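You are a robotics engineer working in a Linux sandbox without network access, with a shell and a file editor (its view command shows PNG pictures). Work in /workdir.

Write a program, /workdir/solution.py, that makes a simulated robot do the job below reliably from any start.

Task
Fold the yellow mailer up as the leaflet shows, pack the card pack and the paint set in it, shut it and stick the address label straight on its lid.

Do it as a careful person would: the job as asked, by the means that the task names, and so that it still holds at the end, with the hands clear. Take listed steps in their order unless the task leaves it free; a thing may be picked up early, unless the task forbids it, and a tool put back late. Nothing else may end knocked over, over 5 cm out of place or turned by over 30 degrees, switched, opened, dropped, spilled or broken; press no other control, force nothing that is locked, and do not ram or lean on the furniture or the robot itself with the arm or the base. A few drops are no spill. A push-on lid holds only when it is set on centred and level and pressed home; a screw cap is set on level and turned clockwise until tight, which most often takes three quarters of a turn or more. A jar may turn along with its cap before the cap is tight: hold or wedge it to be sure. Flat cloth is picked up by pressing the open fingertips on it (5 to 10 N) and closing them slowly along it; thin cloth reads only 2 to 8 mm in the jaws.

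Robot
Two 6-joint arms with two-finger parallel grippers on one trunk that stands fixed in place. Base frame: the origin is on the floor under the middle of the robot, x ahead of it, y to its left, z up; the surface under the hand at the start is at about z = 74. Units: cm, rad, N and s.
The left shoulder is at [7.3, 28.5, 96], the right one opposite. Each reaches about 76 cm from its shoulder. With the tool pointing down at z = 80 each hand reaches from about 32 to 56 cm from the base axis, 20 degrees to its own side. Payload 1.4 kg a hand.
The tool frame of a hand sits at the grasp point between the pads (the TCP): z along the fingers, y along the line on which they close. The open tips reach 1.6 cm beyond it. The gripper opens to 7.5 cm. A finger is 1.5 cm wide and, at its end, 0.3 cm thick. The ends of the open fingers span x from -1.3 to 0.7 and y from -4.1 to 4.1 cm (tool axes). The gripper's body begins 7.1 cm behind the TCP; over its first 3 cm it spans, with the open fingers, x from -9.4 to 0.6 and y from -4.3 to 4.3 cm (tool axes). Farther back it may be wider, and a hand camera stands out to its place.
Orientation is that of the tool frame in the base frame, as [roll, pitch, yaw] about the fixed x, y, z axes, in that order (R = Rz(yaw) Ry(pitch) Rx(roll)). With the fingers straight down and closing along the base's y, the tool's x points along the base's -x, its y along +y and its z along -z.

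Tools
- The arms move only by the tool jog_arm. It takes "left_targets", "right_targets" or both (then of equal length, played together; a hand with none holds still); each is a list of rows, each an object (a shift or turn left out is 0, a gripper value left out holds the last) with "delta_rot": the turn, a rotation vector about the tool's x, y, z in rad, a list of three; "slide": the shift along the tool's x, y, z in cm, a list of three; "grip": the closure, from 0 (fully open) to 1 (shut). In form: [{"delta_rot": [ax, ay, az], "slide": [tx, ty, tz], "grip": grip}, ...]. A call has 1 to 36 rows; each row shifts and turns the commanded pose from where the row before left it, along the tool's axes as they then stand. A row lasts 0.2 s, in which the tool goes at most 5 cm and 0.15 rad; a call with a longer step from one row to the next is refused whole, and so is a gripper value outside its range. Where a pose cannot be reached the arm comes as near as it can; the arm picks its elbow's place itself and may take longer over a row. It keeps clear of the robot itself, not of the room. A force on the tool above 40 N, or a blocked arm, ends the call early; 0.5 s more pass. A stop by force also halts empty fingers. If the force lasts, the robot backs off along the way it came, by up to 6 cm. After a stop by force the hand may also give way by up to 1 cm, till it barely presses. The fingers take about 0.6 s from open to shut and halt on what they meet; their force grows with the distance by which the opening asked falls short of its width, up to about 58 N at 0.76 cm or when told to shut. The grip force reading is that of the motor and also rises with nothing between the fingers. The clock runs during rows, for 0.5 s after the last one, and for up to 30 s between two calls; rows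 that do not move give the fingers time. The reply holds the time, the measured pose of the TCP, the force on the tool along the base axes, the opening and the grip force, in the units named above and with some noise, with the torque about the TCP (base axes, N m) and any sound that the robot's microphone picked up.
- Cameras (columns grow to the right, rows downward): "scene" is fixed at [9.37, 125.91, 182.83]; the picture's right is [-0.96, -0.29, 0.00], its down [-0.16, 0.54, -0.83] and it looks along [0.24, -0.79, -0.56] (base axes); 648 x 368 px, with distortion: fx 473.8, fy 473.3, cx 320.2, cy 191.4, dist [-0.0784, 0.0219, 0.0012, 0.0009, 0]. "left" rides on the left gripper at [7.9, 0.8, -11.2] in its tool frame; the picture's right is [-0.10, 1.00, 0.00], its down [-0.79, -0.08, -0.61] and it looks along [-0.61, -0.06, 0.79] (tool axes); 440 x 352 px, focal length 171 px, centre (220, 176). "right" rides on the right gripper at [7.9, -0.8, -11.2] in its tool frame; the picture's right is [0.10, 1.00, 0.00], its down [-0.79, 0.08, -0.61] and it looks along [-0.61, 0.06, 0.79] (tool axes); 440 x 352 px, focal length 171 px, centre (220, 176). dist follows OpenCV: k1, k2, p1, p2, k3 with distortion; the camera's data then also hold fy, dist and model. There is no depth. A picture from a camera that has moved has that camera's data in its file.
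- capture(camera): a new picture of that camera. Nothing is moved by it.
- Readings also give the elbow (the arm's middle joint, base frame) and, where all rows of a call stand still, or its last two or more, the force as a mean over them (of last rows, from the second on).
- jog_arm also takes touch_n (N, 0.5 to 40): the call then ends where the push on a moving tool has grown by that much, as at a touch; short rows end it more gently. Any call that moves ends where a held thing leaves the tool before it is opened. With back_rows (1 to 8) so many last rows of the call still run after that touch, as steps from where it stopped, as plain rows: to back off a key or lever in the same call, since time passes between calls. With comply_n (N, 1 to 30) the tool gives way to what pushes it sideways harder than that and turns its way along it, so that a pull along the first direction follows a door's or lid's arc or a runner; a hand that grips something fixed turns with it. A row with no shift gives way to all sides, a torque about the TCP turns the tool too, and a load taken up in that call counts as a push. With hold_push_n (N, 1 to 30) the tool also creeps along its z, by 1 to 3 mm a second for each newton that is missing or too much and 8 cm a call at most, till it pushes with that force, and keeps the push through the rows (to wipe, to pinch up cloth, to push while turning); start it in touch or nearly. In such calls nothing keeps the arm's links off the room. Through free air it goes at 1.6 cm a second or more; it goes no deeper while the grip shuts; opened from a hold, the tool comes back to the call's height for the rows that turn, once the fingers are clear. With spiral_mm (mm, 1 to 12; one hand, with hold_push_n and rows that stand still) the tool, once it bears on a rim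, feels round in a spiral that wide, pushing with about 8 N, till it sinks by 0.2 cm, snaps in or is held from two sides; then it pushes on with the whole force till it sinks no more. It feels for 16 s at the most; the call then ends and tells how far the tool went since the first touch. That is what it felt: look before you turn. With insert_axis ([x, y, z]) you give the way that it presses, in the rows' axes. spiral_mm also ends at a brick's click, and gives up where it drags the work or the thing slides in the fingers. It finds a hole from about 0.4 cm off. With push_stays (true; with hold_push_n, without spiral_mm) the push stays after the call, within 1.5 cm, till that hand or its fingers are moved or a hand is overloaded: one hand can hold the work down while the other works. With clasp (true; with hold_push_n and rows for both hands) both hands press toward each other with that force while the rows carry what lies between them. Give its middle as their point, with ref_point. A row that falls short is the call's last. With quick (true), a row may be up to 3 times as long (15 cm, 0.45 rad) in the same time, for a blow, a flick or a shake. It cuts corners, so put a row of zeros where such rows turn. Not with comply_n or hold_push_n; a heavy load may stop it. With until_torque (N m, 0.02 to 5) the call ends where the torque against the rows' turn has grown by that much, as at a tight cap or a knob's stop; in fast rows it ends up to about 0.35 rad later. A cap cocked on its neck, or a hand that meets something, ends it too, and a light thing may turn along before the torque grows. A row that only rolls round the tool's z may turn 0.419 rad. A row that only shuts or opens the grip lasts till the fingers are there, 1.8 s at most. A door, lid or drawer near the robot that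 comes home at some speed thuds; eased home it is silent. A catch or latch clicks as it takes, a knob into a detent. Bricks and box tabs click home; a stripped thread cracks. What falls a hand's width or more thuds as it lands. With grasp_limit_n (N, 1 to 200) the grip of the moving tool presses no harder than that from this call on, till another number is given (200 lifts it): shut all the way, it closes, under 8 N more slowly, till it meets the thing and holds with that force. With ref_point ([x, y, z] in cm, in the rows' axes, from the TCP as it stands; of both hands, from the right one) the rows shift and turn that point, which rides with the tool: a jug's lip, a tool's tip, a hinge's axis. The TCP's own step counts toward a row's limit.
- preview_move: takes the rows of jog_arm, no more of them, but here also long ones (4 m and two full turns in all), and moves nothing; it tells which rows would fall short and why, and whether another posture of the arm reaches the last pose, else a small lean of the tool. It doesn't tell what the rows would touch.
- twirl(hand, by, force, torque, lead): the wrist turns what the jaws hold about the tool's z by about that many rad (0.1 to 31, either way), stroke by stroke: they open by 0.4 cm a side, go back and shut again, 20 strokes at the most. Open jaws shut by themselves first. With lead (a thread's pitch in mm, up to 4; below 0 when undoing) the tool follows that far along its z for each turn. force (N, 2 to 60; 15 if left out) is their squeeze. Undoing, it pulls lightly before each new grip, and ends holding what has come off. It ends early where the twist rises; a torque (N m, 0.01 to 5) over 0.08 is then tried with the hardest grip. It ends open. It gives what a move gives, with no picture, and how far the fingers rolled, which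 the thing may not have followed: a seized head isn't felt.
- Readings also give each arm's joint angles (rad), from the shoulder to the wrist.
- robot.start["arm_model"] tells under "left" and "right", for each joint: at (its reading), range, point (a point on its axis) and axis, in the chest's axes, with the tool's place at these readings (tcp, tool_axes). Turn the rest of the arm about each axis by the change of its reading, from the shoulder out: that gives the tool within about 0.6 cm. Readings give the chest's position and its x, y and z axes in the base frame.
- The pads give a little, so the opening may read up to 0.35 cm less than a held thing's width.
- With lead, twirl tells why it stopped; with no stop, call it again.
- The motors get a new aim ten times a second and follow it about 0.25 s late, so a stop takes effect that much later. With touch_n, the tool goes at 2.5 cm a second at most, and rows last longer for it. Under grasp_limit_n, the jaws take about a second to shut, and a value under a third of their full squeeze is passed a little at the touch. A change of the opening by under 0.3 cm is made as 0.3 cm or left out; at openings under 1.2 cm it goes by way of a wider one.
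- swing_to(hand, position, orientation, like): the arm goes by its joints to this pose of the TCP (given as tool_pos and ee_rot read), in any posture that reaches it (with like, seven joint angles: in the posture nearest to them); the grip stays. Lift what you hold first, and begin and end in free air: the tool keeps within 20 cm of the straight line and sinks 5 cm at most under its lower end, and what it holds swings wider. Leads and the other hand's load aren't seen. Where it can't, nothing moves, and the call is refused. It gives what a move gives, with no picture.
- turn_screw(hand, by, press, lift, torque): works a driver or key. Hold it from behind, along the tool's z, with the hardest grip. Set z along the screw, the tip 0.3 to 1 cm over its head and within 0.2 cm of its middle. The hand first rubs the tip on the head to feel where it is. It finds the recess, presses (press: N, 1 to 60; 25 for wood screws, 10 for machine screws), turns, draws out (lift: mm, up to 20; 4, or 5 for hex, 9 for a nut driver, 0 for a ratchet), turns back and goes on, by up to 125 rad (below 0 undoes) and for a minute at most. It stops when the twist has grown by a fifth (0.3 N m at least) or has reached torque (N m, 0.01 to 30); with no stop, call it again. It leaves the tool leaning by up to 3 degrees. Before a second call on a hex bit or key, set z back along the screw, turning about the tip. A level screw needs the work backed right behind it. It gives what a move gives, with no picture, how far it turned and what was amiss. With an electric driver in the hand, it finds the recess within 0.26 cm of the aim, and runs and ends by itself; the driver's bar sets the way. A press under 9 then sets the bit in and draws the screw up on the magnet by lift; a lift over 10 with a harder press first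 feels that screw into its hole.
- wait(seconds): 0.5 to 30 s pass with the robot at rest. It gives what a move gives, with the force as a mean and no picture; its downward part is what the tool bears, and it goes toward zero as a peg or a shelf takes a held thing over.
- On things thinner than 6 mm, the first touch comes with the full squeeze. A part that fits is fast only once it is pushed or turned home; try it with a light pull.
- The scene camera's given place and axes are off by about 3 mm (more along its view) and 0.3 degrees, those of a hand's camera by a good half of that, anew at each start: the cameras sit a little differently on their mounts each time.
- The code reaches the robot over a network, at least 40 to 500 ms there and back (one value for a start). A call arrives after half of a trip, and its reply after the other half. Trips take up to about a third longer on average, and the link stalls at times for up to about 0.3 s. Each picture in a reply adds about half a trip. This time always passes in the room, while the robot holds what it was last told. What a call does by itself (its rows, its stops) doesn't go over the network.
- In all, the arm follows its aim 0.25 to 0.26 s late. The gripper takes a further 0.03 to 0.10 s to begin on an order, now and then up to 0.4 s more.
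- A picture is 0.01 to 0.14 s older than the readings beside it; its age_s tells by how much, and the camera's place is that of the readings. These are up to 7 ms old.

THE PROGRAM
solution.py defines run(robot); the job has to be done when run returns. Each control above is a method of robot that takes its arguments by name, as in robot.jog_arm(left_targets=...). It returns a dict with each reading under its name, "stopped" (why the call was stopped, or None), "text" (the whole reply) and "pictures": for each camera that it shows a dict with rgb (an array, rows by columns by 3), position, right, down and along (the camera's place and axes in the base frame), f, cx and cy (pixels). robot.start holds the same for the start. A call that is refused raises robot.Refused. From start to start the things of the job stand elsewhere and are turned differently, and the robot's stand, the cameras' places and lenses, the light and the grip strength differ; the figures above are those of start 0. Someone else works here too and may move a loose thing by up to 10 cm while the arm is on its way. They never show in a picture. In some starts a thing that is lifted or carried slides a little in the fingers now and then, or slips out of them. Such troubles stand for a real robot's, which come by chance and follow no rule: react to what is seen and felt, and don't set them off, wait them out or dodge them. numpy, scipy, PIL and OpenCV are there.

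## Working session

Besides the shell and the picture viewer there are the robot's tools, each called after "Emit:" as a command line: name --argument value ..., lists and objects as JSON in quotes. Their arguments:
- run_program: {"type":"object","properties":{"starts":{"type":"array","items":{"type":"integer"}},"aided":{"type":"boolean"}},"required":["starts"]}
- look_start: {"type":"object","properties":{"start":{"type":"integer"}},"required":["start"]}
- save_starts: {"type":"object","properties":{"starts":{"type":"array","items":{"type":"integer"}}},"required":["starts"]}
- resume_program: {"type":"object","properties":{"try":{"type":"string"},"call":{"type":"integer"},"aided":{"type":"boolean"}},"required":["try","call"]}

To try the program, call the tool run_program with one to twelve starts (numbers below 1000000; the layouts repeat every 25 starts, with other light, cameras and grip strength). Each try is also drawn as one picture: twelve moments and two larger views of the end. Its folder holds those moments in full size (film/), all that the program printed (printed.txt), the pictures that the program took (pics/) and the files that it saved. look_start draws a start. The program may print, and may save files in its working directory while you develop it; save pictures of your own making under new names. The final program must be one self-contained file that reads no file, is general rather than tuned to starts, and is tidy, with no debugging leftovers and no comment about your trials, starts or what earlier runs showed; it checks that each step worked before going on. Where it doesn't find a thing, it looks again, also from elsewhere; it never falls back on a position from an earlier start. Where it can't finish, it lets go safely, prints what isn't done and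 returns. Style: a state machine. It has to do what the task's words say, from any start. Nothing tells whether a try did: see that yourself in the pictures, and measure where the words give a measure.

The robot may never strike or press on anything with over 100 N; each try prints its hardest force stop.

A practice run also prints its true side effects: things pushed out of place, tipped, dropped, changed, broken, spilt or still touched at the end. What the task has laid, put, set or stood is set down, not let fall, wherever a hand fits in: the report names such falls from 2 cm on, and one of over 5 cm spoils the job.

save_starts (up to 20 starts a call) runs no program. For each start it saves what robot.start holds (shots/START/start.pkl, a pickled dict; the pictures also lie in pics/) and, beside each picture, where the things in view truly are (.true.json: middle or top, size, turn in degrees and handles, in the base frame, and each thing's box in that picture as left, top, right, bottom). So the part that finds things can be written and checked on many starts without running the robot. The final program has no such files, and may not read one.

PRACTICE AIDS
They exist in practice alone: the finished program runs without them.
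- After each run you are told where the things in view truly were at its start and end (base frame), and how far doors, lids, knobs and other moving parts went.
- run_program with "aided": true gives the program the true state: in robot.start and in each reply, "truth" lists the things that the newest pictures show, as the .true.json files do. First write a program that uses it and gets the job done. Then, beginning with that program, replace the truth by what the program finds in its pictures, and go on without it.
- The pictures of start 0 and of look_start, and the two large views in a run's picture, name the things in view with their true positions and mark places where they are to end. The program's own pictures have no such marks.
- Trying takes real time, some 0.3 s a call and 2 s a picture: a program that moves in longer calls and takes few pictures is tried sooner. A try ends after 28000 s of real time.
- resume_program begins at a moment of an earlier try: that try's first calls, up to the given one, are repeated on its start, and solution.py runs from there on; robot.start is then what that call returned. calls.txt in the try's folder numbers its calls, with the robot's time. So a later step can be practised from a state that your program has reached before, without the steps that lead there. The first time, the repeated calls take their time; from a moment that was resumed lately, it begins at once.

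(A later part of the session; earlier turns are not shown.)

Emit:
run_program --starts '[1,26,51,76]' --aided true

```text
start 1: the program ran to its end; ended at 174 s after 136 calls; force stops 0; side effects: none; picture: runs/026_start1/film.png
truly, at the start (base frame, cm): yellow mailer middle [36.7, 1.4, 74.1], turned -88.0 degrees; card pack middle [44.5, -31.8, 76.0], turned -172.0 degrees; yellow mailer inside top [37.1, 1.4, 74.3], turned -88.0 degrees; paint set middle [45.1, -41.8, 76.0], turned -179.0 degrees; address label middle [42.7, 30.3, 81.5], turned -73.0 degrees; yellow mailer left front ear middle [27.6, 12.8, 74.1], turned to -0.0 degrees (shut 90.0, open 0.0); yellow mailer left outer wall middle [36.4, 13.8, 74.1], turned to -0.0 degrees (shut 90.0, open 0.0); yellow mailer left wall top middle [36.3, 17.2, 74.1], turned to 0.0 degrees (shut 90.0, open 0.0); yellow mailer front wall middle [27.8, 1.2, 74.1], turned to 0.0 degrees (shut 90.0, open 0.0); yellow mailer left inner wall middle [36.2, 20.5, 74.1], turned to 0.0 degrees (shut 90.0, open 0.0); yellow mailer left back ear middle [45.2, 13.3, 74.1], turned to 0.0 degrees (shut 90.0, open 0.0); yellow mailer back wall middle [45.7, 1.7, 74.1], turned to -0.0 degrees (shut 90.0, open 0.0); yellow mailer right inner wall middle [37.2, -17.7, 74.1], turned to 0.0 degrees (shut 90.0, open 0.0); yellow mailer right wall top middle [37.1, -14.3, 74.1], turned to 0.0 degrees (shut 90.0, open 0.0); yellow mailer right front ear middle [28.2, -10.4, 74.1], turned to -0.0 degrees (shut 90.0, open 0.0); yellow mailer right outer wall middle [37.1, -11.0, 74.1], turned to -0.0 degrees (shut 90.0, open 0.0)
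truly, at the end (base frame, cm): yellow mailer middle [35.5, -0.1, 74.2], turned -96.0 degrees; card pack middle [44.5, -31.8, 76.0], turned -172.0 degrees; yellow mailer inside top [35.8, -0.1, 74.3], turned -96.0 degrees; paint set middle [45.1, -41.8, 76.0], turned -179.0 degrees; address label middle [42.7, 30.3, 81.5], turned -73.0 degrees; yellow mailer left front ear middle [28.1, 12.2, 75.5], turned to 16.6 degrees (shut 90.0, open 0.0); yellow mailer left outer wall middle [36.7, 12.2, 74.2], turned to 0.7 degrees (shut 90.0, open 0.0); yellow mailer left wall top middle [37.1, 15.6, 74.2], turned to -0.6 degrees (shut 90.0, open 0.0); yellow mailer left inner wall middle [37.4, 18.8, 75.2], turned to 18.9 degrees (shut 90.0, open 0.0); yellow mailer front wall middle [26.6, 0.8, 74.8], turned to 11.8 degrees (shut 90.0, open 0.0); yellow mailer left back ear middle [45.4, 10.4, 75.0], turned to 17.9 degrees (shut 90.0, open 0.0); yellow mailer right inner wall middle [33.5, -19.0, 75.0], turned to 17.2 degrees (shut 90.0, open 0.0); yellow mailer back wall middle [44.4, -1.0, 74.2], turned to -0.5 degrees (shut 90.0, open 0.0); yellow mailer right front ear middle [25.7, -10.7, 75.5], turned to 17.5 degrees (shut 90.0, open 0.0); yellow mailer right wall top middle [33.8, -15.8, 74.2], turned to -0.7 degrees (shut 90.0, open 0.0); small goods board middle [44.8, -36.8, 74.5], turned -176.0 degrees
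truly, parts that move: yellow mailer left front ear turns from 90 (shut) to 0 (open) degrees: -0 at the start, -0 to 43.6 on the way, 16.6 at the end; yellow mailer left outer wall turns from 90 (shut) to 0 (open) degrees: -0 at the start, -0.1 to 1.3 on the way, 0.7 at the end; yellow mailer left wall top turns from 90 (shut) to 0 (open) degrees: 0 at the start, -0.6 to 1.2 on the way, -0.6 at the end; yellow mailer front wall turns from 90 (shut) to 0 (open) degrees: 0 at the start, 0 to 40.6 on the way, 11.8 at the end; yellow mailer left inner wall turns from 90 (shut) to 0 (open) degrees: 0 at the start, 0 to 46.7 on the way, 18.9 at the end; yellow mailer left back ear turns from 90 (shut) to 0 (open) degrees: 0 at the start, 0 to 45.2 on the way, 17.9 at the end; yellow mailer back wall turns from 90 (shut) to 0 (open) degrees: -0 at the start, -1.2 to 0.1 on the way, -0.5 at the end; yellow mailer right inner wall turns from 90 (shut) to 0 (open) degrees: 0 at the start, 0 to 45 on the way, 17.2 at the end

start 26: the program ran to its end; ended at 91 s after 74 calls; force stops 2, the hardest at 40 N; side effects: parcel left side is still touched; picture: runs/026_start26/film.png
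truly, at the start (base frame, cm): yellow mailer middle [36.7, 1.4, 74.1], turned -88.0 degrees; card pack middle [44.5, -31.8, 76.0], turned -172.0 degrees; yellow mailer inside top [37.1, 1.4, 74.3], turned -88.0 degrees; paint set middle [45.1, -41.8, 76.0], turned -179.0 degrees; address label middle [42.7, 30.3, 81.5], turned -73.0 degrees; yellow mailer right inner wall middle [37.2, -17.7, 74.1], turned to 0.0 degrees (shut 90.0, open 0.0); yellow mailer front wall middle [27.8, 1.2, 74.1], turned to 0.0 degrees (shut 90.0, open 0.0); yellow mailer left front ear middle [27.6, 12.8, 74.1], turned to -0.0 degrees (shut 90.0, open 0.0); yellow mailer left outer wall middle [36.4, 13.8, 74.1], turned to -0.0 degrees (shut 90.0, open 0.0); yellow mailer right wall top middle [37.1, -14.3, 74.1], turned to 0.0 degrees (shut 90.0, open 0.0); yellow mailer left wall top middle [36.3, 17.2, 74.1], turned to 0.0 degrees (shut 90.0, open 0.0); yellow mailer right outer wall middle [37.1, -11.0, 74.1], turned to -0.0 degrees (shut 90.0, open 0.0); yellow mailer right front ear middle [28.2, -10.4, 74.1], turned to -0.0 degrees (shut 90.0, open 0.0); yellow mailer left inner wall middle [36.2, 20.5, 74.1], turned to 0.0 degrees (shut 90.0, open 0.0); yellow mailer back wall middle [45.7, 1.7, 74.1], turned to -0.0 degrees (shut 90.0, open 0.0); yellow mailer left back ear middle [45.2, 13.3, 74.1], turned to 0.0 degrees (shut 90.0, open 0.0)
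truly, at the end (base frame, cm): yellow mailer middle [37.2, 1.7, 74.2], turned -88.0 degrees; card pack middle [44.5, -31.8, 76.0], turned -172.0 degrees; yellow mailer inside top [37.6, 1.7, 74.3], turned -88.0 degrees; paint set middle [45.1, -41.8, 76.0], turned -179.0 degrees; address label middle [42.7, 30.3, 81.5], turned -73.0 degrees; yellow mailer left inner wall middle [36.6, 20.8, 74.2], turned to -0.0 degrees (shut 90.0, open 0.0); yellow mailer left wall top middle [36.7, 17.5, 74.1], turned to 0.5 degrees (shut 90.0, open 0.0); yellow mailer left outer wall middle [36.8, 14.1, 74.1], turned to -0.1 degrees (shut 90.0, open 0.0); yellow mailer left front ear middle [28.1, 13.0, 74.9], turned to 0.1 degrees (shut 90.0, open 0.0); yellow mailer left back ear middle [45.6, 13.6, 74.2], turned to 0.0 degrees (shut 90.0, open 0.0); label feeder middle [46.3, 31.5, 77.7], turned -73.0 degrees; yellow mailer front wall middle [28.4, 1.4, 75.0], turned to 15.5 degrees (shut 90.0, open 0.0); yellow mailer left lid wing middle [54.7, 12.8, 74.2], turned to 0.0 degrees (shut 90.0, open 0.0); yellow mailer back wall middle [46.2, 2.0, 74.2], turned to -0.0 degrees (shut 90.0, open 0.0); yellow mailer right inner wall middle [37.9, -17.2, 75.2], turned to 19.0 degrees (shut 90.0, open 0.0); small goods board middle [44.8, -36.8, 74.5], turned -176.0 degrees
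truly, parts that move: yellow mailer right inner wall turns from 90 (shut) to 0 (open) degrees: 0 at the start, 0 to 48 on the way, 19 at the end; yellow mailer front wall turns from 90 (shut) to 0 (open) degrees: 0 at the start, 0 to 41.4 on the way, 15.5 at the end; yellow mailer left front ear turns from 90 (shut) to 0 (open) degrees: -0 at the start, -0 to 0.1 on the way, 0.1 at the end; yellow mailer left outer wall turns from 90 (shut) to 0 (open) degrees: -0 at the start, -0.1 to 0.3 on the way, -0.1 at the end; yellow mailer right wall top turns from 90 (shut) to 0 (open) degrees: 0 at the start, -0.6 to 0.9 on the way, -0.4 at the end; yellow mailer left wall top turns from 90 (shut) to 0 (open) degrees: 0 at the start, -0.1 to 0.5 on the way, 0.5 at the end; yellow mailer right outer wall turns from 90 (shut) to 0 (open) degrees: -0 at the start, -0.1 to 1 on the way, 0.8 at the end; yellow mailer right front ear turns from 90 (shut) to 0 (open) degrees: -0 at the start, -0 to 37.6 on the way, 13.3 at the end

start 51: the program ran to its end; ended at 86 s after 60 calls; force stops 1, the hardest at 40 N; side effects: parcel label is still touched; picture: runs/026_start51/film.png
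truly, at the start (base frame, cm): yellow mailer middle [36.7, 1.4, 74.1], turned -88.0 degrees; card pack middle [44.5, -31.8, 76.0], turned -172.0 degrees; yellow mailer inside top [37.1, 1.4, 74.3], turned -88.0 degrees; paint set middle [45.1, -41.8, 76.0], turned -179.0 degrees; address label middle [42.7, 30.3, 81.5], turned -73.0 degrees; yellow mailer right inner wall middle [37.2, -17.7, 74.1], turned to 0.0 degrees (shut 90.0, open 0.0); yellow mailer right wall top middle [37.1, -14.3, 74.1], turned to 0.0 degrees (shut 90.0, open 0.0); yellow mailer right outer wall middle [37.1, -11.0, 74.1], turned to -0.0 degrees (shut 90.0, open 0.0); yellow mailer right front ear middle [28.2, -10.4, 74.1], turned to -0.0 degrees (shut 90.0, open 0.0); yellow mailer right back ear middle [45.8, -9.9, 74.1], turned to 0.0 degrees (shut 90.0, open 0.0); yellow mailer left front ear middle [27.6, 12.8, 74.1], turned to -0.0 degrees (shut 90.0, open 0.0); yellow mailer front wall middle [27.8, 1.2, 74.1], turned to 0.0 degrees (shut 90.0, open 0.0); yellow mailer left outer wall middle [36.4, 13.8, 74.1], turned to -0.0 degrees (shut 90.0, open 0.0); small goods board middle [44.8, -36.8, 74.5], turned -176.0 degrees; yellow mailer left wall top middle [36.3, 17.2, 74.1], turned to 0.0 degrees (shut 90.0, open 0.0); yellow mailer right lid wing middle [54.8, -8.5, 74.1], turned to 0.0 degrees (shut 90.0, open 0.0)
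truly, at the end (base frame, cm): yellow mailer middle [36.7, 1.5, 74.2], turned -89.0 degrees; card pack middle [44.5, -31.8, 76.0], turned -172.0 degrees; yellow mailer inside top [37.1, 1.5, 74.3], turned -89.0 degrees; paint set middle [45.1, -41.8, 76.0], turned -179.0 degrees; address label middle [42.7, 30.3, 81.5], turned -73.0 degrees; yellow mailer left inner wall middle [36.4, 20.6, 74.2], turned to -0.0 degrees (shut 90.0, open 0.0); yellow mailer left wall top middle [36.4, 17.3, 74.2], turned to -0.0 degrees (shut 90.0, open 0.0); yellow mailer left outer wall middle [36.5, 13.9, 74.2], turned to 0.0 degrees (shut 90.0, open 0.0); yellow mailer left front ear middle [27.8, 13.0, 74.8], turned to 0.1 degrees (shut 90.0, open 0.0); yellow mailer left back ear middle [45.3, 13.3, 74.2], turned to 0.0 degrees (shut 90.0, open 0.0); label feeder middle [46.3, 31.5, 77.7], turned -73.0 degrees; yellow mailer left lid wing middle [54.4, 12.3, 74.2], turned to 0.0 degrees (shut 90.0, open 0.0); yellow mailer front wall middle [27.9, 1.4, 74.8], turned to 12.4 degrees (shut 90.0, open 0.0); yellow mailer back wall middle [45.7, 1.7, 74.2], turned to -0.0 degrees (shut 90.0, open 0.0); yellow mailer right inner wall middle [37.1, -17.4, 75.3], turned to 19.5 degrees (shut 90.0, open 0.0); small goods board middle [44.8, -36.8, 74.5], turned -176.0 degrees
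truly, parts that move: yellow mailer right inner wall turns from 90 (shut) to 0 (open) degrees: 0 at the start, 0 to 48.8 on the way, 19.5 at the end; yellow mailer right wall top turns from 90 (shut) to 0 (open) degrees: 0 at the start, 0 to 0.9 on the way, 0.5 at the end; yellow mailer right outer wall turns from 90 (shut) to 0 (open) degrees: -0 at the start, -0.1 to 0.8 on the way, 0.7 at the end; yellow mailer right front ear turns from 90 (shut) to 0 (open) degrees: -0 at the start, -0 to 44.9 on the way, 17.7 at the end; yellow mailer right back ear turns from 90 (shut) to 0 (open) degrees: 0 at the start, 0 to 45.5 on the way, 13.8 at the end; yellow mailer left front ear turns from 90 (shut) to 0 (open) degrees: -0 at the start, -0 to 0.1 on the way, 0.1 at the end; yellow mailer front wall turns from 90 (shut) to 0 (open) degrees: 0 at the start, 0 to 12.4 on the way, 12.4 at the end; yellow mailer left outer wall turns from 90 (shut) to 0 (open) degrees: -0 at the start, -0 to -0 on the way, 0 at the end

start 76: the program ran to its end; ended at 52 s after 41 calls; force stops 1, the hardest at 40 N; side effects: parcel right back ear is still touched; picture: runs/026_start76/film.png
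truly, at the start (base frame, cm): yellow mailer middle [36.7, 1.4, 74.1], turned -88.0 degrees; card pack middle [44.5, -31.8, 76.0], turned -172.0 degrees; yellow mailer inside top [37.1, 1.4, 74.3], turned -88.0 degrees; paint set middle [45.1, -41.8, 76.0], turned -179.0 degrees; address label middle [42.7, 30.3, 81.5], turned -73.0 degrees; yellow mailer right inner wall middle [37.2, -17.7, 74.1], turned to 0.0 degrees (shut 90.0, open 0.0); yellow mailer right wall top middle [37.1, -14.3, 74.1], turned to 0.0 degrees (shut 90.0, open 0.0); yellow mailer right outer wall middle [37.1, -11.0, 74.1], turned to -0.0 degrees (shut 90.0, open 0.0); yellow mailer right front ear middle [28.2, -10.4, 74.1], turned to -0.0 degrees (shut 90.0, open 0.0); yellow mailer right back ear middle [45.8, -9.9, 74.1], turned to 0.0 degrees (shut 90.0, open 0.0); yellow mailer front wall middle [27.8, 1.2, 74.1], turned to 0.0 degrees (shut 90.0, open 0.0); yellow mailer left front ear middle [27.6, 12.8, 74.1], turned to -0.0 degrees (shut 90.0, open 0.0); small goods board middle [44.8, -36.8, 74.5], turned -176.0 degrees; yellow mailer left outer wall middle [36.4, 13.8, 74.1], turned to -0.0 degrees (shut 90.0, open 0.0); yellow mailer right lid wing middle [54.8, -8.5, 74.1], turned to 0.0 degrees (shut 90.0, open 0.0); yellow mailer back wall middle [45.7, 1.7, 74.1], turned to -0.0 degrees (shut 90.0, open 0.0)
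truly, at the end (base frame, cm): yellow mailer middle [36.8, 1.6, 74.2], turned -90.0 degrees; card pack middle [44.5, -31.8, 76.0], turned -172.0 degrees; yellow mailer inside top [37.2, 1.6, 74.3], turned -90.0 degrees; paint set middle [45.1, -41.8, 76.0], turned -179.0 degrees; address label middle [42.7, 30.3, 81.5], turned -73.0 degrees; yellow mailer right back ear middle [45.7, -9.9, 74.7], turned to 12.4 degrees (shut 90.0, open 0.0); yellow mailer right outer wall middle [36.8, -10.8, 74.2], turned to 0.2 degrees (shut 90.0, open 0.0); yellow mailer right lid wing middle [54.7, -8.8, 74.2], turned to 0.6 degrees (shut 90.0, open 0.0); yellow mailer right wall top middle [36.8, -14.1, 74.2], turned to -0.6 degrees (shut 90.0, open 0.0); yellow mailer back wall middle [45.8, 1.6, 74.1], turned to -0.0 degrees (shut 90.0, open 0.0); yellow mailer right inner wall middle [36.8, -17.3, 75.1], turned to 18.9 degrees (shut 90.0, open 0.0); yellow mailer lid middle [54.6, 1.6, 74.2], turned to 0.1 degrees (shut 90.0, open 0.0); yellow mailer right front ear middle [28.0, -9.8, 75.0], turned to 18.7 degrees (shut 90.0, open 0.0); yellow mailer front wall middle [27.9, 1.7, 74.2], turned to 0.0 degrees (shut 90.0, open 0.0); yellow mailer tuck flap middle [63.0, 1.6, 74.2], turned to 0.0 degrees (shut 90.0, open 0.0); yellow mailer left back ear middle [45.7, 13.2, 74.2], turned to 0.3 degrees (shut 90.0, open 0.0)
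truly, parts that move: yellow mailer right inner wall turns from 90 (shut) to 0 (open) degrees: 0 at the start, 0 to 47.4 on the way, 18.9 at the end; yellow mailer right wall top turns from 90 (shut) to 0 (open) degrees: 0 at the start, -0.6 to 1.3 on the way, -0.6 at the end; yellow mailer right outer wall turns from 90 (shut) to 0 (open) degrees: -0 at the start, -0.1 to 0.5 on the way, 0.2 at the end; yellow mailer right front ear turns from 90 (shut) to 0 (open) degrees: -0 at the start, -0 to 46.8 on the way, 18.7 at the end; yellow mailer right back ear turns from 90 (shut) to 0 (open) degrees: 0 at the start, 0 to 44.6 on the way, 12.4 at the end; yellow mailer front wall turns from 90 (shut) to 0 (open) degrees: 0 at the start, 0 to 0.1 on the way, 0 at the end; yellow mailer left front ear turns from 90 (shut) to 0 (open) degrees: -0 at the start, -0 to -0 on the way, 0 at the end; yellow mailer left outer wall turns from 90 (shut) to 0 (open) degrees: -0 at the start, -0 to 0.1 on the way, 0.1 at the end
```

```bash
cd /workdir/runs; for s in 1 26 51 76; do grep -v ' > ' 026_start$s/out.txt | cut -c1-160; echo; done
```

```text
@ (16, 13, 3.5) Ri ((0, 0, 1), 42)  1:17
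@ (16, 13, 3.5) Rfe ((0, -12, 1), 30)  1:10 1:18
@ (16, 13, 3.5) Rbe ((0, 25, 1), 42)  1:17
  best [ 6.5  4.7 -2.3  6.   4.1] right ((0, 25, 1), 30, (), 70) reach:-2.3 j3:2.7
@ (16, 13, 3.5) fr ((-4, 0, -1), 30)  0:10 1:14
@ (16, 13, 3.5) Li ((0, -25, -1), 42)  1:19
@ (16, 13, 3.5) Lbe ((0, -25, -1), 42)  1:18
@ (16, 13, 3.5) Lw ((0, -25, -1), 30)  1:13
@ (16, 13, 3.5) Lfe ((0, 0, -1), 30)  1:9 1:17

@ (24, 18, 6) Ri ((0, 0, 1), 42)  1:19
@ (24, 18, 6) Rfe ((0, -12, 1), 30)  1:13
@ (24, 18, 6) Rbe ((0, 25, 1), 42)  1:14
  best [ 6.5  4.7 -2.   6.   4.1] right ((0, 25, 1), 30, (), 70) reach:-2.0 j3:2.7
#41 52s r [4.1 -8.6 0.2] m[0.11 -0.18 0.06] 0.7° F [-0 0 1] o7.20 Rfe=13 Ri=19 Rbe=14 stopped in row 1 (right hand): the force on the tool passed its limit at 4
#51 64s r [4.2 -8.6 0.2] m[0.18 -0.14 0.06] 0.9° F [-1 0 2] o6.53 |box 0.1 0.4 0.0 1° t0 stopped in row 1 (right hand): the force on the tool passed its limit a
@ (24, 18, 6) fr ((-4, 0, -1), 30)  0:0 1:9 1:16
#74 91s l [-19.3 -1 0.1] m[-0.4 -0.96 -0.24] 2.6° F [2 -1 26] o7.47 fr=16 a pose was out of reach left hand out of reach, approached as far as the arm can: row 
TROUBLE a pose was out of reach

@ (24, 18, 3.5) Ri ((0, 0, 1), 42)  1:20
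@ (24, 18, 3.5) Rfe ((0, -12, 1), 30)  1:10 1:18
@ (24, 18, 3.5) Rbe ((0, 25, 1), 42)  1:14
  best [ 6.5  4.7 -1.7  6.   4.1] right ((0, 25, 1), 30, (), 70) reach:-1.7 j3:2.7
@ (24, 18, 3.5) fr ((-4, 0, -1), 30)  1:12
#60 86s l [-18.8 0 0.6] m[0.05 0.04 0.29] 0.2° F [2 -1 2] o7.48 fr=12 Ri=20 stopped in row 4 (left hand): the force on the tool passed its limit at 40 N (the re
TROUBLE stopped in row 4 (left hand): the force on the tool passed its limit at 40 N (the readings are from after the stop); the commanded pose is now the measu

@ (30, 22, 8) Ri ((0, 0, 1), 42)  1:19
@ (30, 22, 8) Rfe ((0, -12, 1), 30)  1:10 1:19
#38 48s r [11.2 9.2 0.4] m[-0 0.24 0.15] 1.4° F [-0 -1 4] o6.79 Ri=19 Rfe=19 stopped in row 1 (right hand): the force on the tool passed its limit at 40 N (the 
#41 52s r [11.5 8.6 2.7] m[-0.19 -0.37 -0.58] 39.7° F [2 -0 2] o5.50 Rbe=12 stopped in row 1 (right hand): the arm was blocked (hand on something outside); the 
TROUBLE stopped in row 1 (right hand): the arm was blocked (hand on something outside); the commanded pose is now the measured one
```

```bash
cd /workdir; wc -l src/* dev/*.py; cat src/a_geo.py
```

```text
   303 src/a_geo.py
   241 src/b_arm.py
   328 src/d_fold.py
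    73 dev/b.py
    70 dev/c1.py
    20 dev/cal.py
    29 dev/cal2.py
    31 dev/colfit.py
    12 dev/colfit2.py
    23 dev/colfit3.py
   314 dev/d_old.py
    12 dev/e1.py
    18 dev/e10.py
    21 dev/e2.py
    14 dev/e3.py
    30 dev/e4.py
    23 dev/e5.py
    32 dev/e6.py
    27 dev/e7.py
    19 dev/e8.py
    18 dev/e9.py
    43 dev/flat.py
    14 dev/geo.py
    66 dev/h.py
    54 dev/hj.py
    52 dev/k.py
    19 dev/kin0.py
    11 dev/lay.py
    19 dev/mont.py
    23 dev/off.py
     3 dev/offrun.py
    35 dev/rect.py
    19 dev/stiff.py
    15 dev/t1.py
    21 dev/t2.py
    17 dev/t3.py
     9 dev/tab.py
    18 dev/u.py
     6 dev/x1.py
    30 dev/x2.py
    37 dev/x3.py
    37 dev/x4.py
    44 dev/x5.py
    13 dev/x6.py
  2263 total
from collections import namedtuple
from functools import cached_property, partial
from itertools import product

import cv2
import numpy as np
from scipy.ndimage import map_coordinates
from scipy.optimize import least_squares
from scipy.spatial.transform import Rotation

# ---------------------------------------------------------------- geometry

X, Y, Z = np.eye(3)
TABLE = 74.0


def vec(*values):
    return np.array(values, float)


def unit(v):
    return np.asarray(v, float) / np.linalg.norm(v)


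def sind(deg):
    return np.sin(np.radians(deg))


def cosd(deg):
    return np.cos(np.radians(deg))


def wrap(deg, period=360):
    return (deg + period / 2) % period - period / 2


def turn(axis, deg):
    """Rotation matrix about an axis."""
    x, y, z = unit(axis)
    K = np.array([[0, -z, y], [z, 0, -x], [-y, x, 0]])
    return np.eye(3) + sind(deg) * K + (1 - cosd(deg)) * K @ K


def pose(R=None, p=None):
    M = np.eye(4)
    if R is not None:
        M[:3, :3] = R
    if p is not None:
        M[:3, 3] = p
    return M


def flat_pose(x, y, yaw, z=TABLE):
    return pose(turn(Z, yaw), (x, y, z))


def yaw_of(M):
    return np.degrees(np.arctan2(M[1, 0], M[0, 0]))


def twist(x):
    """Pose from a rotation vector and a shift."""
    return pose(Rotation.from_rotvec(x[:3]).as_matrix(), x[3:6])


def inv(M):
    return pose(M[:3, :3].T, -M[:3, :3].T @ M[:3, 3])


def apply(M, points):
    return np.asarray(points, float) @ M[:3, :3].T + M[:3, 3]


def shifted(M, by):
    return pose(None, by) @ M


def rotvec(R):
    return Rotation.from_matrix(R).as_rotvec()


def distance(A, B):
    """Shift (cm) and turn (rad) between two poses."""
    cosine = (np.sum(A[:3, :3] * B[:3, :3]) - 1) / 2
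    return np.linalg.norm(A[:3, 3] - B[:3, 3]), np.arccos(np.clip(cosine, -1, 1))


def blend(A, B, t):
    step = rotvec(A[:3, :3].T @ B[:3, :3])
    return pose(A[:3, :3] @ Rotation.from_rotvec(step * t).as_matrix(),
                A[:3, 3] * (1 - t) + B[:3, 3] * t)


def aim(z, x):
    """Tool orientation with the fingers along z and the camera side toward x."""
    z = unit(z)
    x = unit(x - z * np.dot(x, z))
    return np.column_stack([x, np.cross(z, x), z])


def tip_at(R, point, side=0.0):
    """Tool pose with a fingertip, `side` cm off the middle, at a point."""
    return pose(R, np.asarray(point, float) - R @ vec(0, side, TIP))


# ---------------------------------------------------------------- arm model

TIP = 1.6
OPEN = 7.5
LIMITS = np.array([[-2.58, 3.02], [-1.536, 2.06], [0.035, 3.054],
                   [-1.536, 1.536], [0.035, 3.107], [-2.06, 2.06]])
STIFFNESS = vec(80, 80, 80, 10, 10, 10)
FRICTION = np.radians([0.15, 0.5, 0.35, 0.3, 0.28, 0.33])
FLANGE = np.array([[0, 0, 1], [0, 1, 0], [-1, 0, 0.0]])
HAND = vec(16.63, 0, -4.4)
UPPER, FORE, WRIST = 26.4, vec(24.5, 0, 6), 7.4


def rot_x(a):
    c, s = np.cos(a), np.sin(a)
    return np.array([[1, 0, 0], [0, c, -s], [0, s, c]])


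def rot_y(a):
    c, s = np.cos(a), np.sin(a)
    return np.array([[c, 0, s], [0, 1, 0], [-s, 0, c]])


def rot_z(a):
    c, s = np.cos(a), np.sin(a)
    return np.array([[c, -s, 0], [s, c, 0], [0, 0, 1]])


def chain(side, q):
    """Tool pose, joint places and joint axes; side is +1 (left) or -1."""
    R = rot_z(-side * q[0])
    root = vec(6, 30 * side, 96)
    shoulder, across = root + 2 * R[:, 0], R[:, 1]
    R = R @ rot_y(q[1])
    elbow = shoulder + UPPER * R[:, 2]
    R = R @ rot_y(q[2] - np.pi / 2)
    pitch = elbow + R @ FORE
    R = R @ rot_y(q[3])
    wrist, up = pitch + WRIST * R[:, 0], R[:, 2]
    R = R @ rot_z(side * (q[4] - np.pi / 2)) @ rot_x(-side * q[5])
    places = np.array([root, shoulder, elbow, pitch, wrist, wrist])
    axes = np.array([-side * Z, across, across, across, side * up, -side * R[:, 0]])
    return pose(R @ FLANGE, wrist + R @ HAND), places, axes


def inverse(side, M):
    """Joint angles for a tool pose, and their margin to the limits (rad)."""
    R = M[:3, :3] @ FLANGE.T
    wrist = M[:3, 3] - R @ HAND - vec(6, 30 * side, 96)
    bearing = np.arctan2(wrist[1], wrist[0])
    L = rot_z(-bearing) @ R
    yaw, pitch = np.arcsin(np.clip(L[1, 0], -1, 1)), np.arctan2(-L[2, 0], L[0, 0])
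    N = (rot_y(pitch) @ rot_z(yaw)).T @ L
    out = np.hypot(wrist[0], wrist[1]) - 2 - WRIST * np.cos(pitch)
    up = wrist[2] + WRIST * np.sin(pitch)
    fore, span = np.hypot(FORE[0], FORE[2]), np.hypot(out, up)
    bend = np.arccos(np.clip((span ** 2 - UPPER ** 2 - fore ** 2) / (2 * UPPER * fore), -1, 1))
    q1 = np.arctan2(out, up) - np.arctan2(fore * np.sin(bend), UPPER + fore * np.cos(bend))
    q2 = bend + np.arctan2(FORE[2], FORE[0])
    q = vec(-side * bearing, q1, q2, pitch - q1 - q2 + np.pi / 2,
            side * yaw + np.pi / 2, -side * np.arctan2(N[2, 1], N[1, 1]))
    return q, min((q - LIMITS[:, 0]).min(), (LIMITS[:, 1] - q).min(), (UPPER + fore - span) / 10)


def torques(side, q, force, point, moment=(0, 0, 0)):
    """Joint torques (N m) that exert a force at a point, and a moment."""
    _, places, axes = chain(side, q)
    return np.sum(axes * (np.cross((point - places) / 100, force) + moment), axis=1)


def weight_torques(side, q):
    M, P, axes = chain(side, q)
    centres = np.array([(P[1] + P[2]) / 2, (P[2] + P[3]) / 2, P[3], P[4], apply(M, (-4, 0, -9))])
    weights = vec(1.3, 1.0, 0.45, 0.4, 0.9) * 0.098
    carried = np.array([[1, 1, 1, 1, 1], [1, 1, 1, 1, 1], [0, 1, 1, 1, 1],
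                        [0, 0, 0, 1, 1], [0, 0, 0, 0, 1], [0, 0, 0, 0, 1]]) * weights
    lever = carried @ centres - carried.sum(1)[:, None] * P
    return axes[:, 1] * lever[:, 0] - axes[:, 0] * lever[:, 1]


def true_pose(side, q, errors, load=0.0):
    """Where the tool is. The errors: joint offsets, camera mount, stand, sag (six of each)."""
    middle = pose(None, (37, 0, TABLE))
    M = chain(side, q + errors[:6] + errors[18:24] * (weight_torques(side, q) - load))[0]
    return middle @ twist(errors[12:18]) @ inv(middle) @ M


# Balls (x, y, z, radius) that cover one finger and the rest of a hand.
FINGER = np.array([[0, .2, .3, .45], [-1, .2, 0, .4], [0, .4, -1.5, .6], [-2, .4, -1.6, .5],
                   [0, .6, -3.2, .7], [-3, .6, -3.2, .7], [-1.5, .7, -3.5, .7],
                   [-.3, .9, -5.2, 1], [-3, .9, -5.3, 1], [-5.6, .9, -5.3, 1],
                   [-.5, 1.1, -7, 1.1], [-4.4, 1.1, -7, 1.1], [-8.3, 1.1, -7, 1.1]])
BODY = np.array([[x, y, -8.8, 1.8] for x in (-1.1, -4.4, -7.7) for y in (-2.6, 0, 2.6)]
                + [[-4.4, 0, -12.5, 3.5], [7.9, 1, -11.5, 2], [7.9, -1, -11.5, 2],
                   [4.8, 0, -12, 1.3], [2, 0, -12, 1.3]])


def arm_balls(side, q, M, opening):
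    """Centres and radii of balls that cover a hand, its wrist and forearm."""
    finger = FINGER + (0, opening / 2, 0, 0)
    hand = np.vstack([finger, finger * (1, -1, 1, 1), BODY])
    _, P, axes = chain(side, q)
    up, back = side * axes[4], unit(P[2] - P[3])
    links = [P[4] + 3 * up, P[4] - 2.5 * up, P[3] - 3 * side * axes[3], P[3],
             (P[3] + P[4]) / 2 + 4 * up, P[3] + 6 * back, P[3] + 12 * back]
    return (np.vstack([apply(M, hand[:, :3]), links]),
            np.r_[hand[:, 3], 5.6, 3.8, 3.8, 4.5, 4.3, 4.8, 4.0])


# ---------------------------------------------------------------- the mailer
# Its frame: origin on the table under the middle of the base, X to the right,
# Y toward the lid. Flaps that come in pairs are keyed (name, +1 or -1 along X).

CARD = 0.3


def mirrored(half):
    return half + [(-x, y) for x, y in half[::-1]]


def mailer_panels():
    """name: (parent, middle of the crease, direction away from it, outline)."""
    panels = {
        'base': (None, (0, 0), (0, 1), mirrored([(9.32, -5.91), (9.32, 5.91)])),
        'front': ('base', (0, -5.91), (0, -1), mirrored([(8.99, -11.95), (8.99, -5.91)])),
        'back': ('base', (0, 5.91), (0, 1), mirrored([(8.99, 5.91), (8.99, 11.97)])),
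        'lid': ('back', (0, 11.97), (0, 1), mirrored([(8.22, 11.97), (8.22, 23.46)])),
        'tuck': ('lid', (0, 23.46), (0, 1), mirrored(
            [(7.75, 23.46), (7.75, 27), (7.5, 27.9), (6.7, 28.65), (5.6, 28.95)]))}
    ear = [(8.99, 6.15), (14.5, 6.15), (14.5, 10.15), (12.3, 11.65), (8.99, 11.85)]
    pairs = {
        'front ear': ('front', (8.99, -9), [(x, -y) for x, y in ear[::-1]]),
        'back ear': ('back', (8.99, 9), ear),
        'wing': ('lid', (8.22, 18.5), [(8.22, 12.05), (9.5, 12.6), (11, 13.7), (12.4, 15.5), (13.4, 17.1),
                                       (13.45, 19), (13.3, 21.1), (8.22, 22.9)]),
        'outer': ('base', (9.32, 0), [(9.32, -5.95), (15.44, -5.95), (15.44, 5.95), (9.32, 5.95)]),
        'rim': ('outer', (15.44, 0), [(15.44, -5.65), (16.11, -5.65), (16.11, 5.65), (15.44, 5.65)]),
        'inner': ('rim', (16.11, 0), [(16.11, -5.65), (22, -5.35), (22, 5.35), (16.11, 5.65)])}
    for s in (1, -1):
        for name, (parent, (x, y), outline) in pairs.items():
            panels[name, s] = ((parent, s) if parent in pairs else parent, (s * x, y), (s, 0),
                               [(s * a, b) for a, b in outline[::s]])
    return {name: (parent, vec(*crease, CARD / 2), vec(*away, 0), np.array(outline, float))
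            for name, (parent, crease, away, outline) in panels.items()}


PANELS = mailer_panels()
NAMES = list(PANELS)


def edge_lines(outline):
    """Outward normal and offset of each edge of a convex outline, padded to ten."""
    along = np.roll(outline, -1, 0) - outline
    normals = along[:, ::-1] * (1, -1) / np.linalg.norm(along, axis=1)[:, None]
    return np.resize(np.c_[normals, -np.sum(outline * normals, 1)], (10, 3))


EDGE_LINES = np.array([edge_lines(panel[3]) for panel in PANELS.values()])


def beside_panels(local):
    """How far points, given in each panel's own frame, lie outside its outline."""
    return (local[..., :2] @ EDGE_LINES[..., :2].transpose(0, 2, 1) + EDGE_LINES[:, None, :, 2]).max(-1)


class Mailer:
    """Where the mailer lies and how far each flap is folded (degrees)."""

    def __init__(self, place, angles=()):
        self.place = place
        self.angles = {**dict.fromkeys(PANELS, 0.0), **dict(angles)}

    def but(self, angles=(), place=None):
        return Mailer(self.place if place is None else place, {**self.angles, **dict(angles)})

    @cached_property
    def frames(self):
        """For each panel, the pose that takes its flat outline to where it is."""
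        frames = {None: self.place}
        for name, (parent, crease, away, _) in PANELS.items():
            R = turn((away[1], -away[0], 0), self.angles[name])
            frames[name] = frames[parent] @ pose(R, crease - R @ crease)
        return np.array([frames[name] for name in NAMES])

    def flap(self, name, angle=None):
        """Frame of a flap: origin on its crease, y away from it, z out of its inner face."""
        mailer = self if angle is None else self.but({name: angle})
        _, crease, away, _ = PANELS[name]
        return mailer.frames[NAMES.index(name)] @ pose(np.column_stack([np.cross(away, Z), away, Z]), crease)

    def local(self, points):
        """Points in the frame of each panel."""
        return (points - self.frames[:, None, :3, 3]) @ self.frames[:, :3, :3]

    def gaps(self, centres, radii):
        """Clearance of each panel (rows) from each ball (columns)."""
        local = self.local(centres)
        return np.hypot(np.maximum(beside_panels(local), 0), local[..., 2] - CARD / 2) - radii - CARD / 2
```

```bash
cd /workdir; cat src/b_arm.py
```

```text
# ---------------------------------------------------------------- moving

class Trouble(Exception):
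    """A step could not be done as planned; the job looks again and retries."""


# A true tool pose, the jaws' opening, and the force and moment to exert there.
Target = namedtuple('Target', 'pose opening push', defaults=(None, np.zeros(6)))
USUAL_ERRORS = np.r_[np.zeros(18), 0, 0.001, -0.0005, 0.009, 0.013, 0.006]


def pressing(M, opening, force, side=0.0):
    """Target that exerts a force with the fingertips, `side` cm off the middle."""
    lever = M[:3, :3] @ vec(0, side, TIP) / 100
    return Target(M, opening, np.r_[force, np.cross(lever, force)])


class Hand:
    """One arm: its readings, its calibration and what it was last told."""

    def __init__(self, side, reply):
        self.side, self.name = side, 'left' if side > 0 else 'right'
        self.errors = USUAL_ERRORS.copy()
        self.busy = None
        self.update(reply)
        self.rebase()

    def update(self, reply):
        R = Rotation.from_euler('xyz', reply[self.name + '_ee_rot']).as_matrix()
        self.read = pose(R, reply[self.name + '_tool_pos'])
        self.q = inverse(self.side, self.read)[0]
        self.opening = reply[self.name + '_opening']

    def rebase(self):
        """Take the measured pose as the commanded one, as the robot does after a stop."""
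        self.commanded, self.commanded_q, self.wanted_q = self.read, self.q, self.q
        self.lead, self.trim = np.zeros(6), np.zeros(6)
        self.target = Target(self.pose, self.opening)

    @property
    def load(self):
        """Joint torques beyond friction."""
        lag = self.commanded_q - self.q
        return (lag - np.clip(lag, -FRICTION, FRICTION)) * STIFFNESS

    @property
    def pose(self):
        return true_pose(self.side, self.q, self.errors, self.load)

    def tip(self, side=0):
        return apply(self.pose, (0, side * self.opening / 2, TIP))

    def joints_for(self, M):
        """The joint readings at which the tool truly has this pose, and their margin."""
        read = M
        for _ in range(3):
            q, _ = inverse(self.side, read)
            read = chain(self.side, q)[0] @ inv(true_pose(self.side, q, self.errors)) @ M
        return inverse(self.side, read)

    def command(self, target):
        """Pose to command for a target: ahead of it by the friction and the load."""
        q = self.joints_for(target.pose)[0]
        self.lead = np.clip(self.lead + 3 * (q - self.wanted_q), -FRICTION, FRICTION)
        self.wanted_q, self.target = q, target
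        load = torques(self.side, q, target.push[:3], target.pose[:3, 3], target.push[3:])
        q = q + self.lead + self.trim + load * (1 / STIFFNESS + self.errors[18:24])
        self.commanded_q = np.clip(q, LIMITS[:, 0] + 0.01, LIMITS[:, 1] - 0.01)
        return chain(self.side, self.commanded_q)[0]

    def line(self, targets, speed, spin):
        """Targets at even steps along straight lines."""
        steps, last = [], self.target
        for goal in targets:
            goal = goal if isinstance(goal, Target) else Target(goal)
            if goal.opening is None:
                goal = goal._replace(opening=last.opening)
            shift, angle = distance(last.pose, goal.pose)
            count = int(np.ceil(max(shift / speed, angle / spin, abs(goal.opening - last.opening) / 1.5,
                                    np.abs(goal.push - last.push).max() / 6, 0.5)))
            for t in np.arange(1, count + 1) / count:
                steps.append(Target(blend(last.pose, goal.pose, t), last.opening * (1 - t) + goal.opening * t,
                                    last.push * (1 - t) + goal.push * t))
            last = goal
        return steps


def block(M, size):
    """An obstacle: a box that stands on the pose M."""
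    return inv(M @ pose(None, (0, 0, size[2] / 2))), vec(*size) / 2


FIXTURES = {'table': block(flat_pose(60, 0, 0, TABLE - 10), (120, 240, 10)),
            'trunk': block(flat_pose(0, 0, 0, 60), (35, 90, 29.5)),
            'leaflet': block(flat_pose(78, 0, 0), (22, 200, 30))}
TIPS = np.r_[0, 1, len(FINGER), len(FINGER) + 1]


class Arms:
    """Both arms, with a map of what they must keep clear of."""

    def __init__(self, robot):
        self.robot = robot
        self.hands = {side: Hand(side, robot.start) for side in (1, -1)}
        self.obstacles = dict(FIXTURES)
        self.mailer = None
        self.random = np.random.default_rng(0)

    def other(self, hand):
        return self.hands[-hand.side]

    def take(self, reply):
        for hand in self.hands.values():
            hand.update(reply)
        return reply

    def wait(self, seconds):
        return self.take(self.robot.wait(seconds=seconds))

    def play(self, paths, **options):
        """Run targets, one a row, for one hand or both. Returns why it stopped, if it did."""
        rows = {hand: [] for hand in paths}
        for i in range(max(map(len, paths.values()))):
            goals = {hand: hand.command(path[min(i, len(path) - 1)]) for hand, path in paths.items()}
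            gaps = np.array([distance(hand.commanded, M) for hand, M in goals.items()])
            count = int(np.ceil(max((gaps / (4.8, 0.145)).max(), 0.5)))
            for hand, M in goals.items():
                begin = hand.commanded
                for t in np.arange(1, count + 1) / count:
                    step = inv(hand.commanded) @ blend(begin, M, t)
                    hand.commanded = hand.commanded @ step
                    rows[hand].append({'slide': step[:3, 3].tolist(), 'delta_rot': rotvec(step[:3, :3]).tolist(),
                                       'grip': float(np.clip(1 - hand.target.opening / OPEN, 0, 1))})
                hand.commanded = M
        for i in range(0, max(map(len, rows.values())), 36):
            batch = {hand.name + '_targets': mine[i:i + 36] for hand, mine in rows.items()}
            reply = self.take(self.robot.jog_arm(**batch, **options))
            if reply['stopped'] or 'short' in reply['text']:
                for hand in paths:
                    hand.rebase()
                return reply['stopped'] or 'a pose was out of reach'
        return None

    def move(self, hand, *targets, speed=2.0, spin=0.1, **options):
        """Straight lines through targets; a stop is trouble."""
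        stop = self.play({hand: hand.line(targets, speed, spin)}, **options)
        if stop:
            raise Trouble(stop)

    def settle(self, hand, tolerance=0.12):
        """In free air, take out what is left between the tool and its target."""
        for _ in range(3):
            shift, angle = distance(hand.pose, hand.target.pose)
            if shift < tolerance and angle < 0.012:
                return
            miss = hand.wanted_q - hand.q
            lead = np.where(np.abs(miss) > 0.0015, np.sign(miss) * FRICTION, hand.lead)
            hand.trim = np.clip(hand.trim + 0.8 * miss * (lead * hand.lead > 0), -0.02, 0.02)
            hand.lead = lead
            self.move(hand, hand.target)

    # -- clearance and routes

    def balls(self, hand, M=None, opening=None):
        M = hand.target.pose if M is None else M
        return arm_balls(hand.side, inverse(hand.side, M)[0], M, hand.target.opening if opening is None else opening)

    def clearance(self, hand, M, opening, mailer=None, touching=(), partner=None):
        """Least gap of an arm from the room, the mailer and the other arm.

        The fingers may meet whatever `touching` names."""
        centres, radii = self.balls(hand, M, opening)
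        fingers = 2 * len(FINGER)
        gaps = []
        for name, (into, half) in self.obstacles.items():
            beyond = np.abs(apply(into, centres)) - half
            gap = np.linalg.norm(np.maximum(beyond, 0), axis=1) + np.minimum(beyond.max(1), 0) - radii
            gaps.append(gap[fingers if name in touching else 0:].min())
        mailer = mailer or self.mailer
        if mailer:
            gap = mailer.gaps(centres, radii)
            gap[[name in touching for name in NAMES], :fingers] = np.inf
            gaps.append(gap.min())
        if partner is not False:
            others, sizes = partner or self.balls(self.other(hand))
            gaps.append((np.linalg.norm(centres[:, None] - others, axis=2) - radii[:, None] - sizes).min() - 1)
        return min(gaps)

    def ease(self, hand, M, opening=OPEN, **context):
        """How comfortable a pose is: centimetres of clearance, or 20 per radian of joint room."""
        q, margin = inverse(hand.side, M)
        q = q - hand.errors[:6]
        room = 20 * (min(margin, (q - LIMITS[:, 0]).min(), (LIMITS[:, 1] - q).min()) - 0.06)
        return room if room < 0 else min(room, self.clearance(hand, M, opening, **context))

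    def route(self, hand, goal, opening):
        """A path of poses to the goal that is straight in the joints between a few waypoints."""
        begin, side = hand.target.pose, hand.side
        context = dict(opening=max(opening, hand.target.opening), partner=self.balls(self.other(hand)))
        ends = [(M, self.clearance(hand, M, **context)) for M in (begin, goal)]

        def leg(a, b):
            count = int(np.ceil(max(np.abs((b - a) * (50, 50, 40, 32, 28, 22)).sum() / 4.5, 1)))
            poses = [chain(side, a + (b - a) * t)[0] for t in np.arange(1, count + 1) / count]
            for M in poses[count // 2:] + poses[:count // 2]:
                need = min(2.0, *(gap - 0.3 + 0.15 * distance(M, end)[0] for end, gap in ends))
                if self.clearance(hand, M, **context) < need:
                    return None
            return poses

        rest = vec(0.1, 0.1, 1.4, 1.2, 1.57, 0)
        for attempt in range(400):
            lifts = self.random.uniform(0, min(attempt, 15), 2) * (attempt > 0)
            stops = [inverse(side, M)[0] for M in
                     (begin, shifted(begin, lifts[0] * Z), shifted(goal, lifts[1] * Z), goal)]
            if attempt > 12:
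                middle = (stops[1] + stops[2]) / 2
                stops.insert(2, middle + (rest - middle) * self.random.uniform(0, 1.2, 6))
            stops[1:-1] = np.clip(stops[1:-1], LIMITS[:, 0] + 0.12, LIMITS[:, 1] - 0.12)
            path = []
            for a, b in zip(stops, stops[1:]):
                poses = leg(a, b)
                if poses is None:
                    break
                path += poses
            else:
                return path
        raise Trouble('no free way for the %s hand' % hand.name)

    def travel(self, hand, goal, opening=None):
        """Go through free air to a pose."""
        opening = hand.target.opening if opening is None else opening
        path, kept = self.route(hand, goal, opening), [hand.target.pose]
        for M, after in zip(path, path[1:]):
            shift, angle = distance(kept[-1], after)
            if shift > 4.3 or angle > 0.125:
                kept.append(M)
        hand.trim = np.zeros(6)
        self.move(hand, *(Target(M, opening) for M in kept[1:] + [goal]), speed=4.5, spin=0.135)
```

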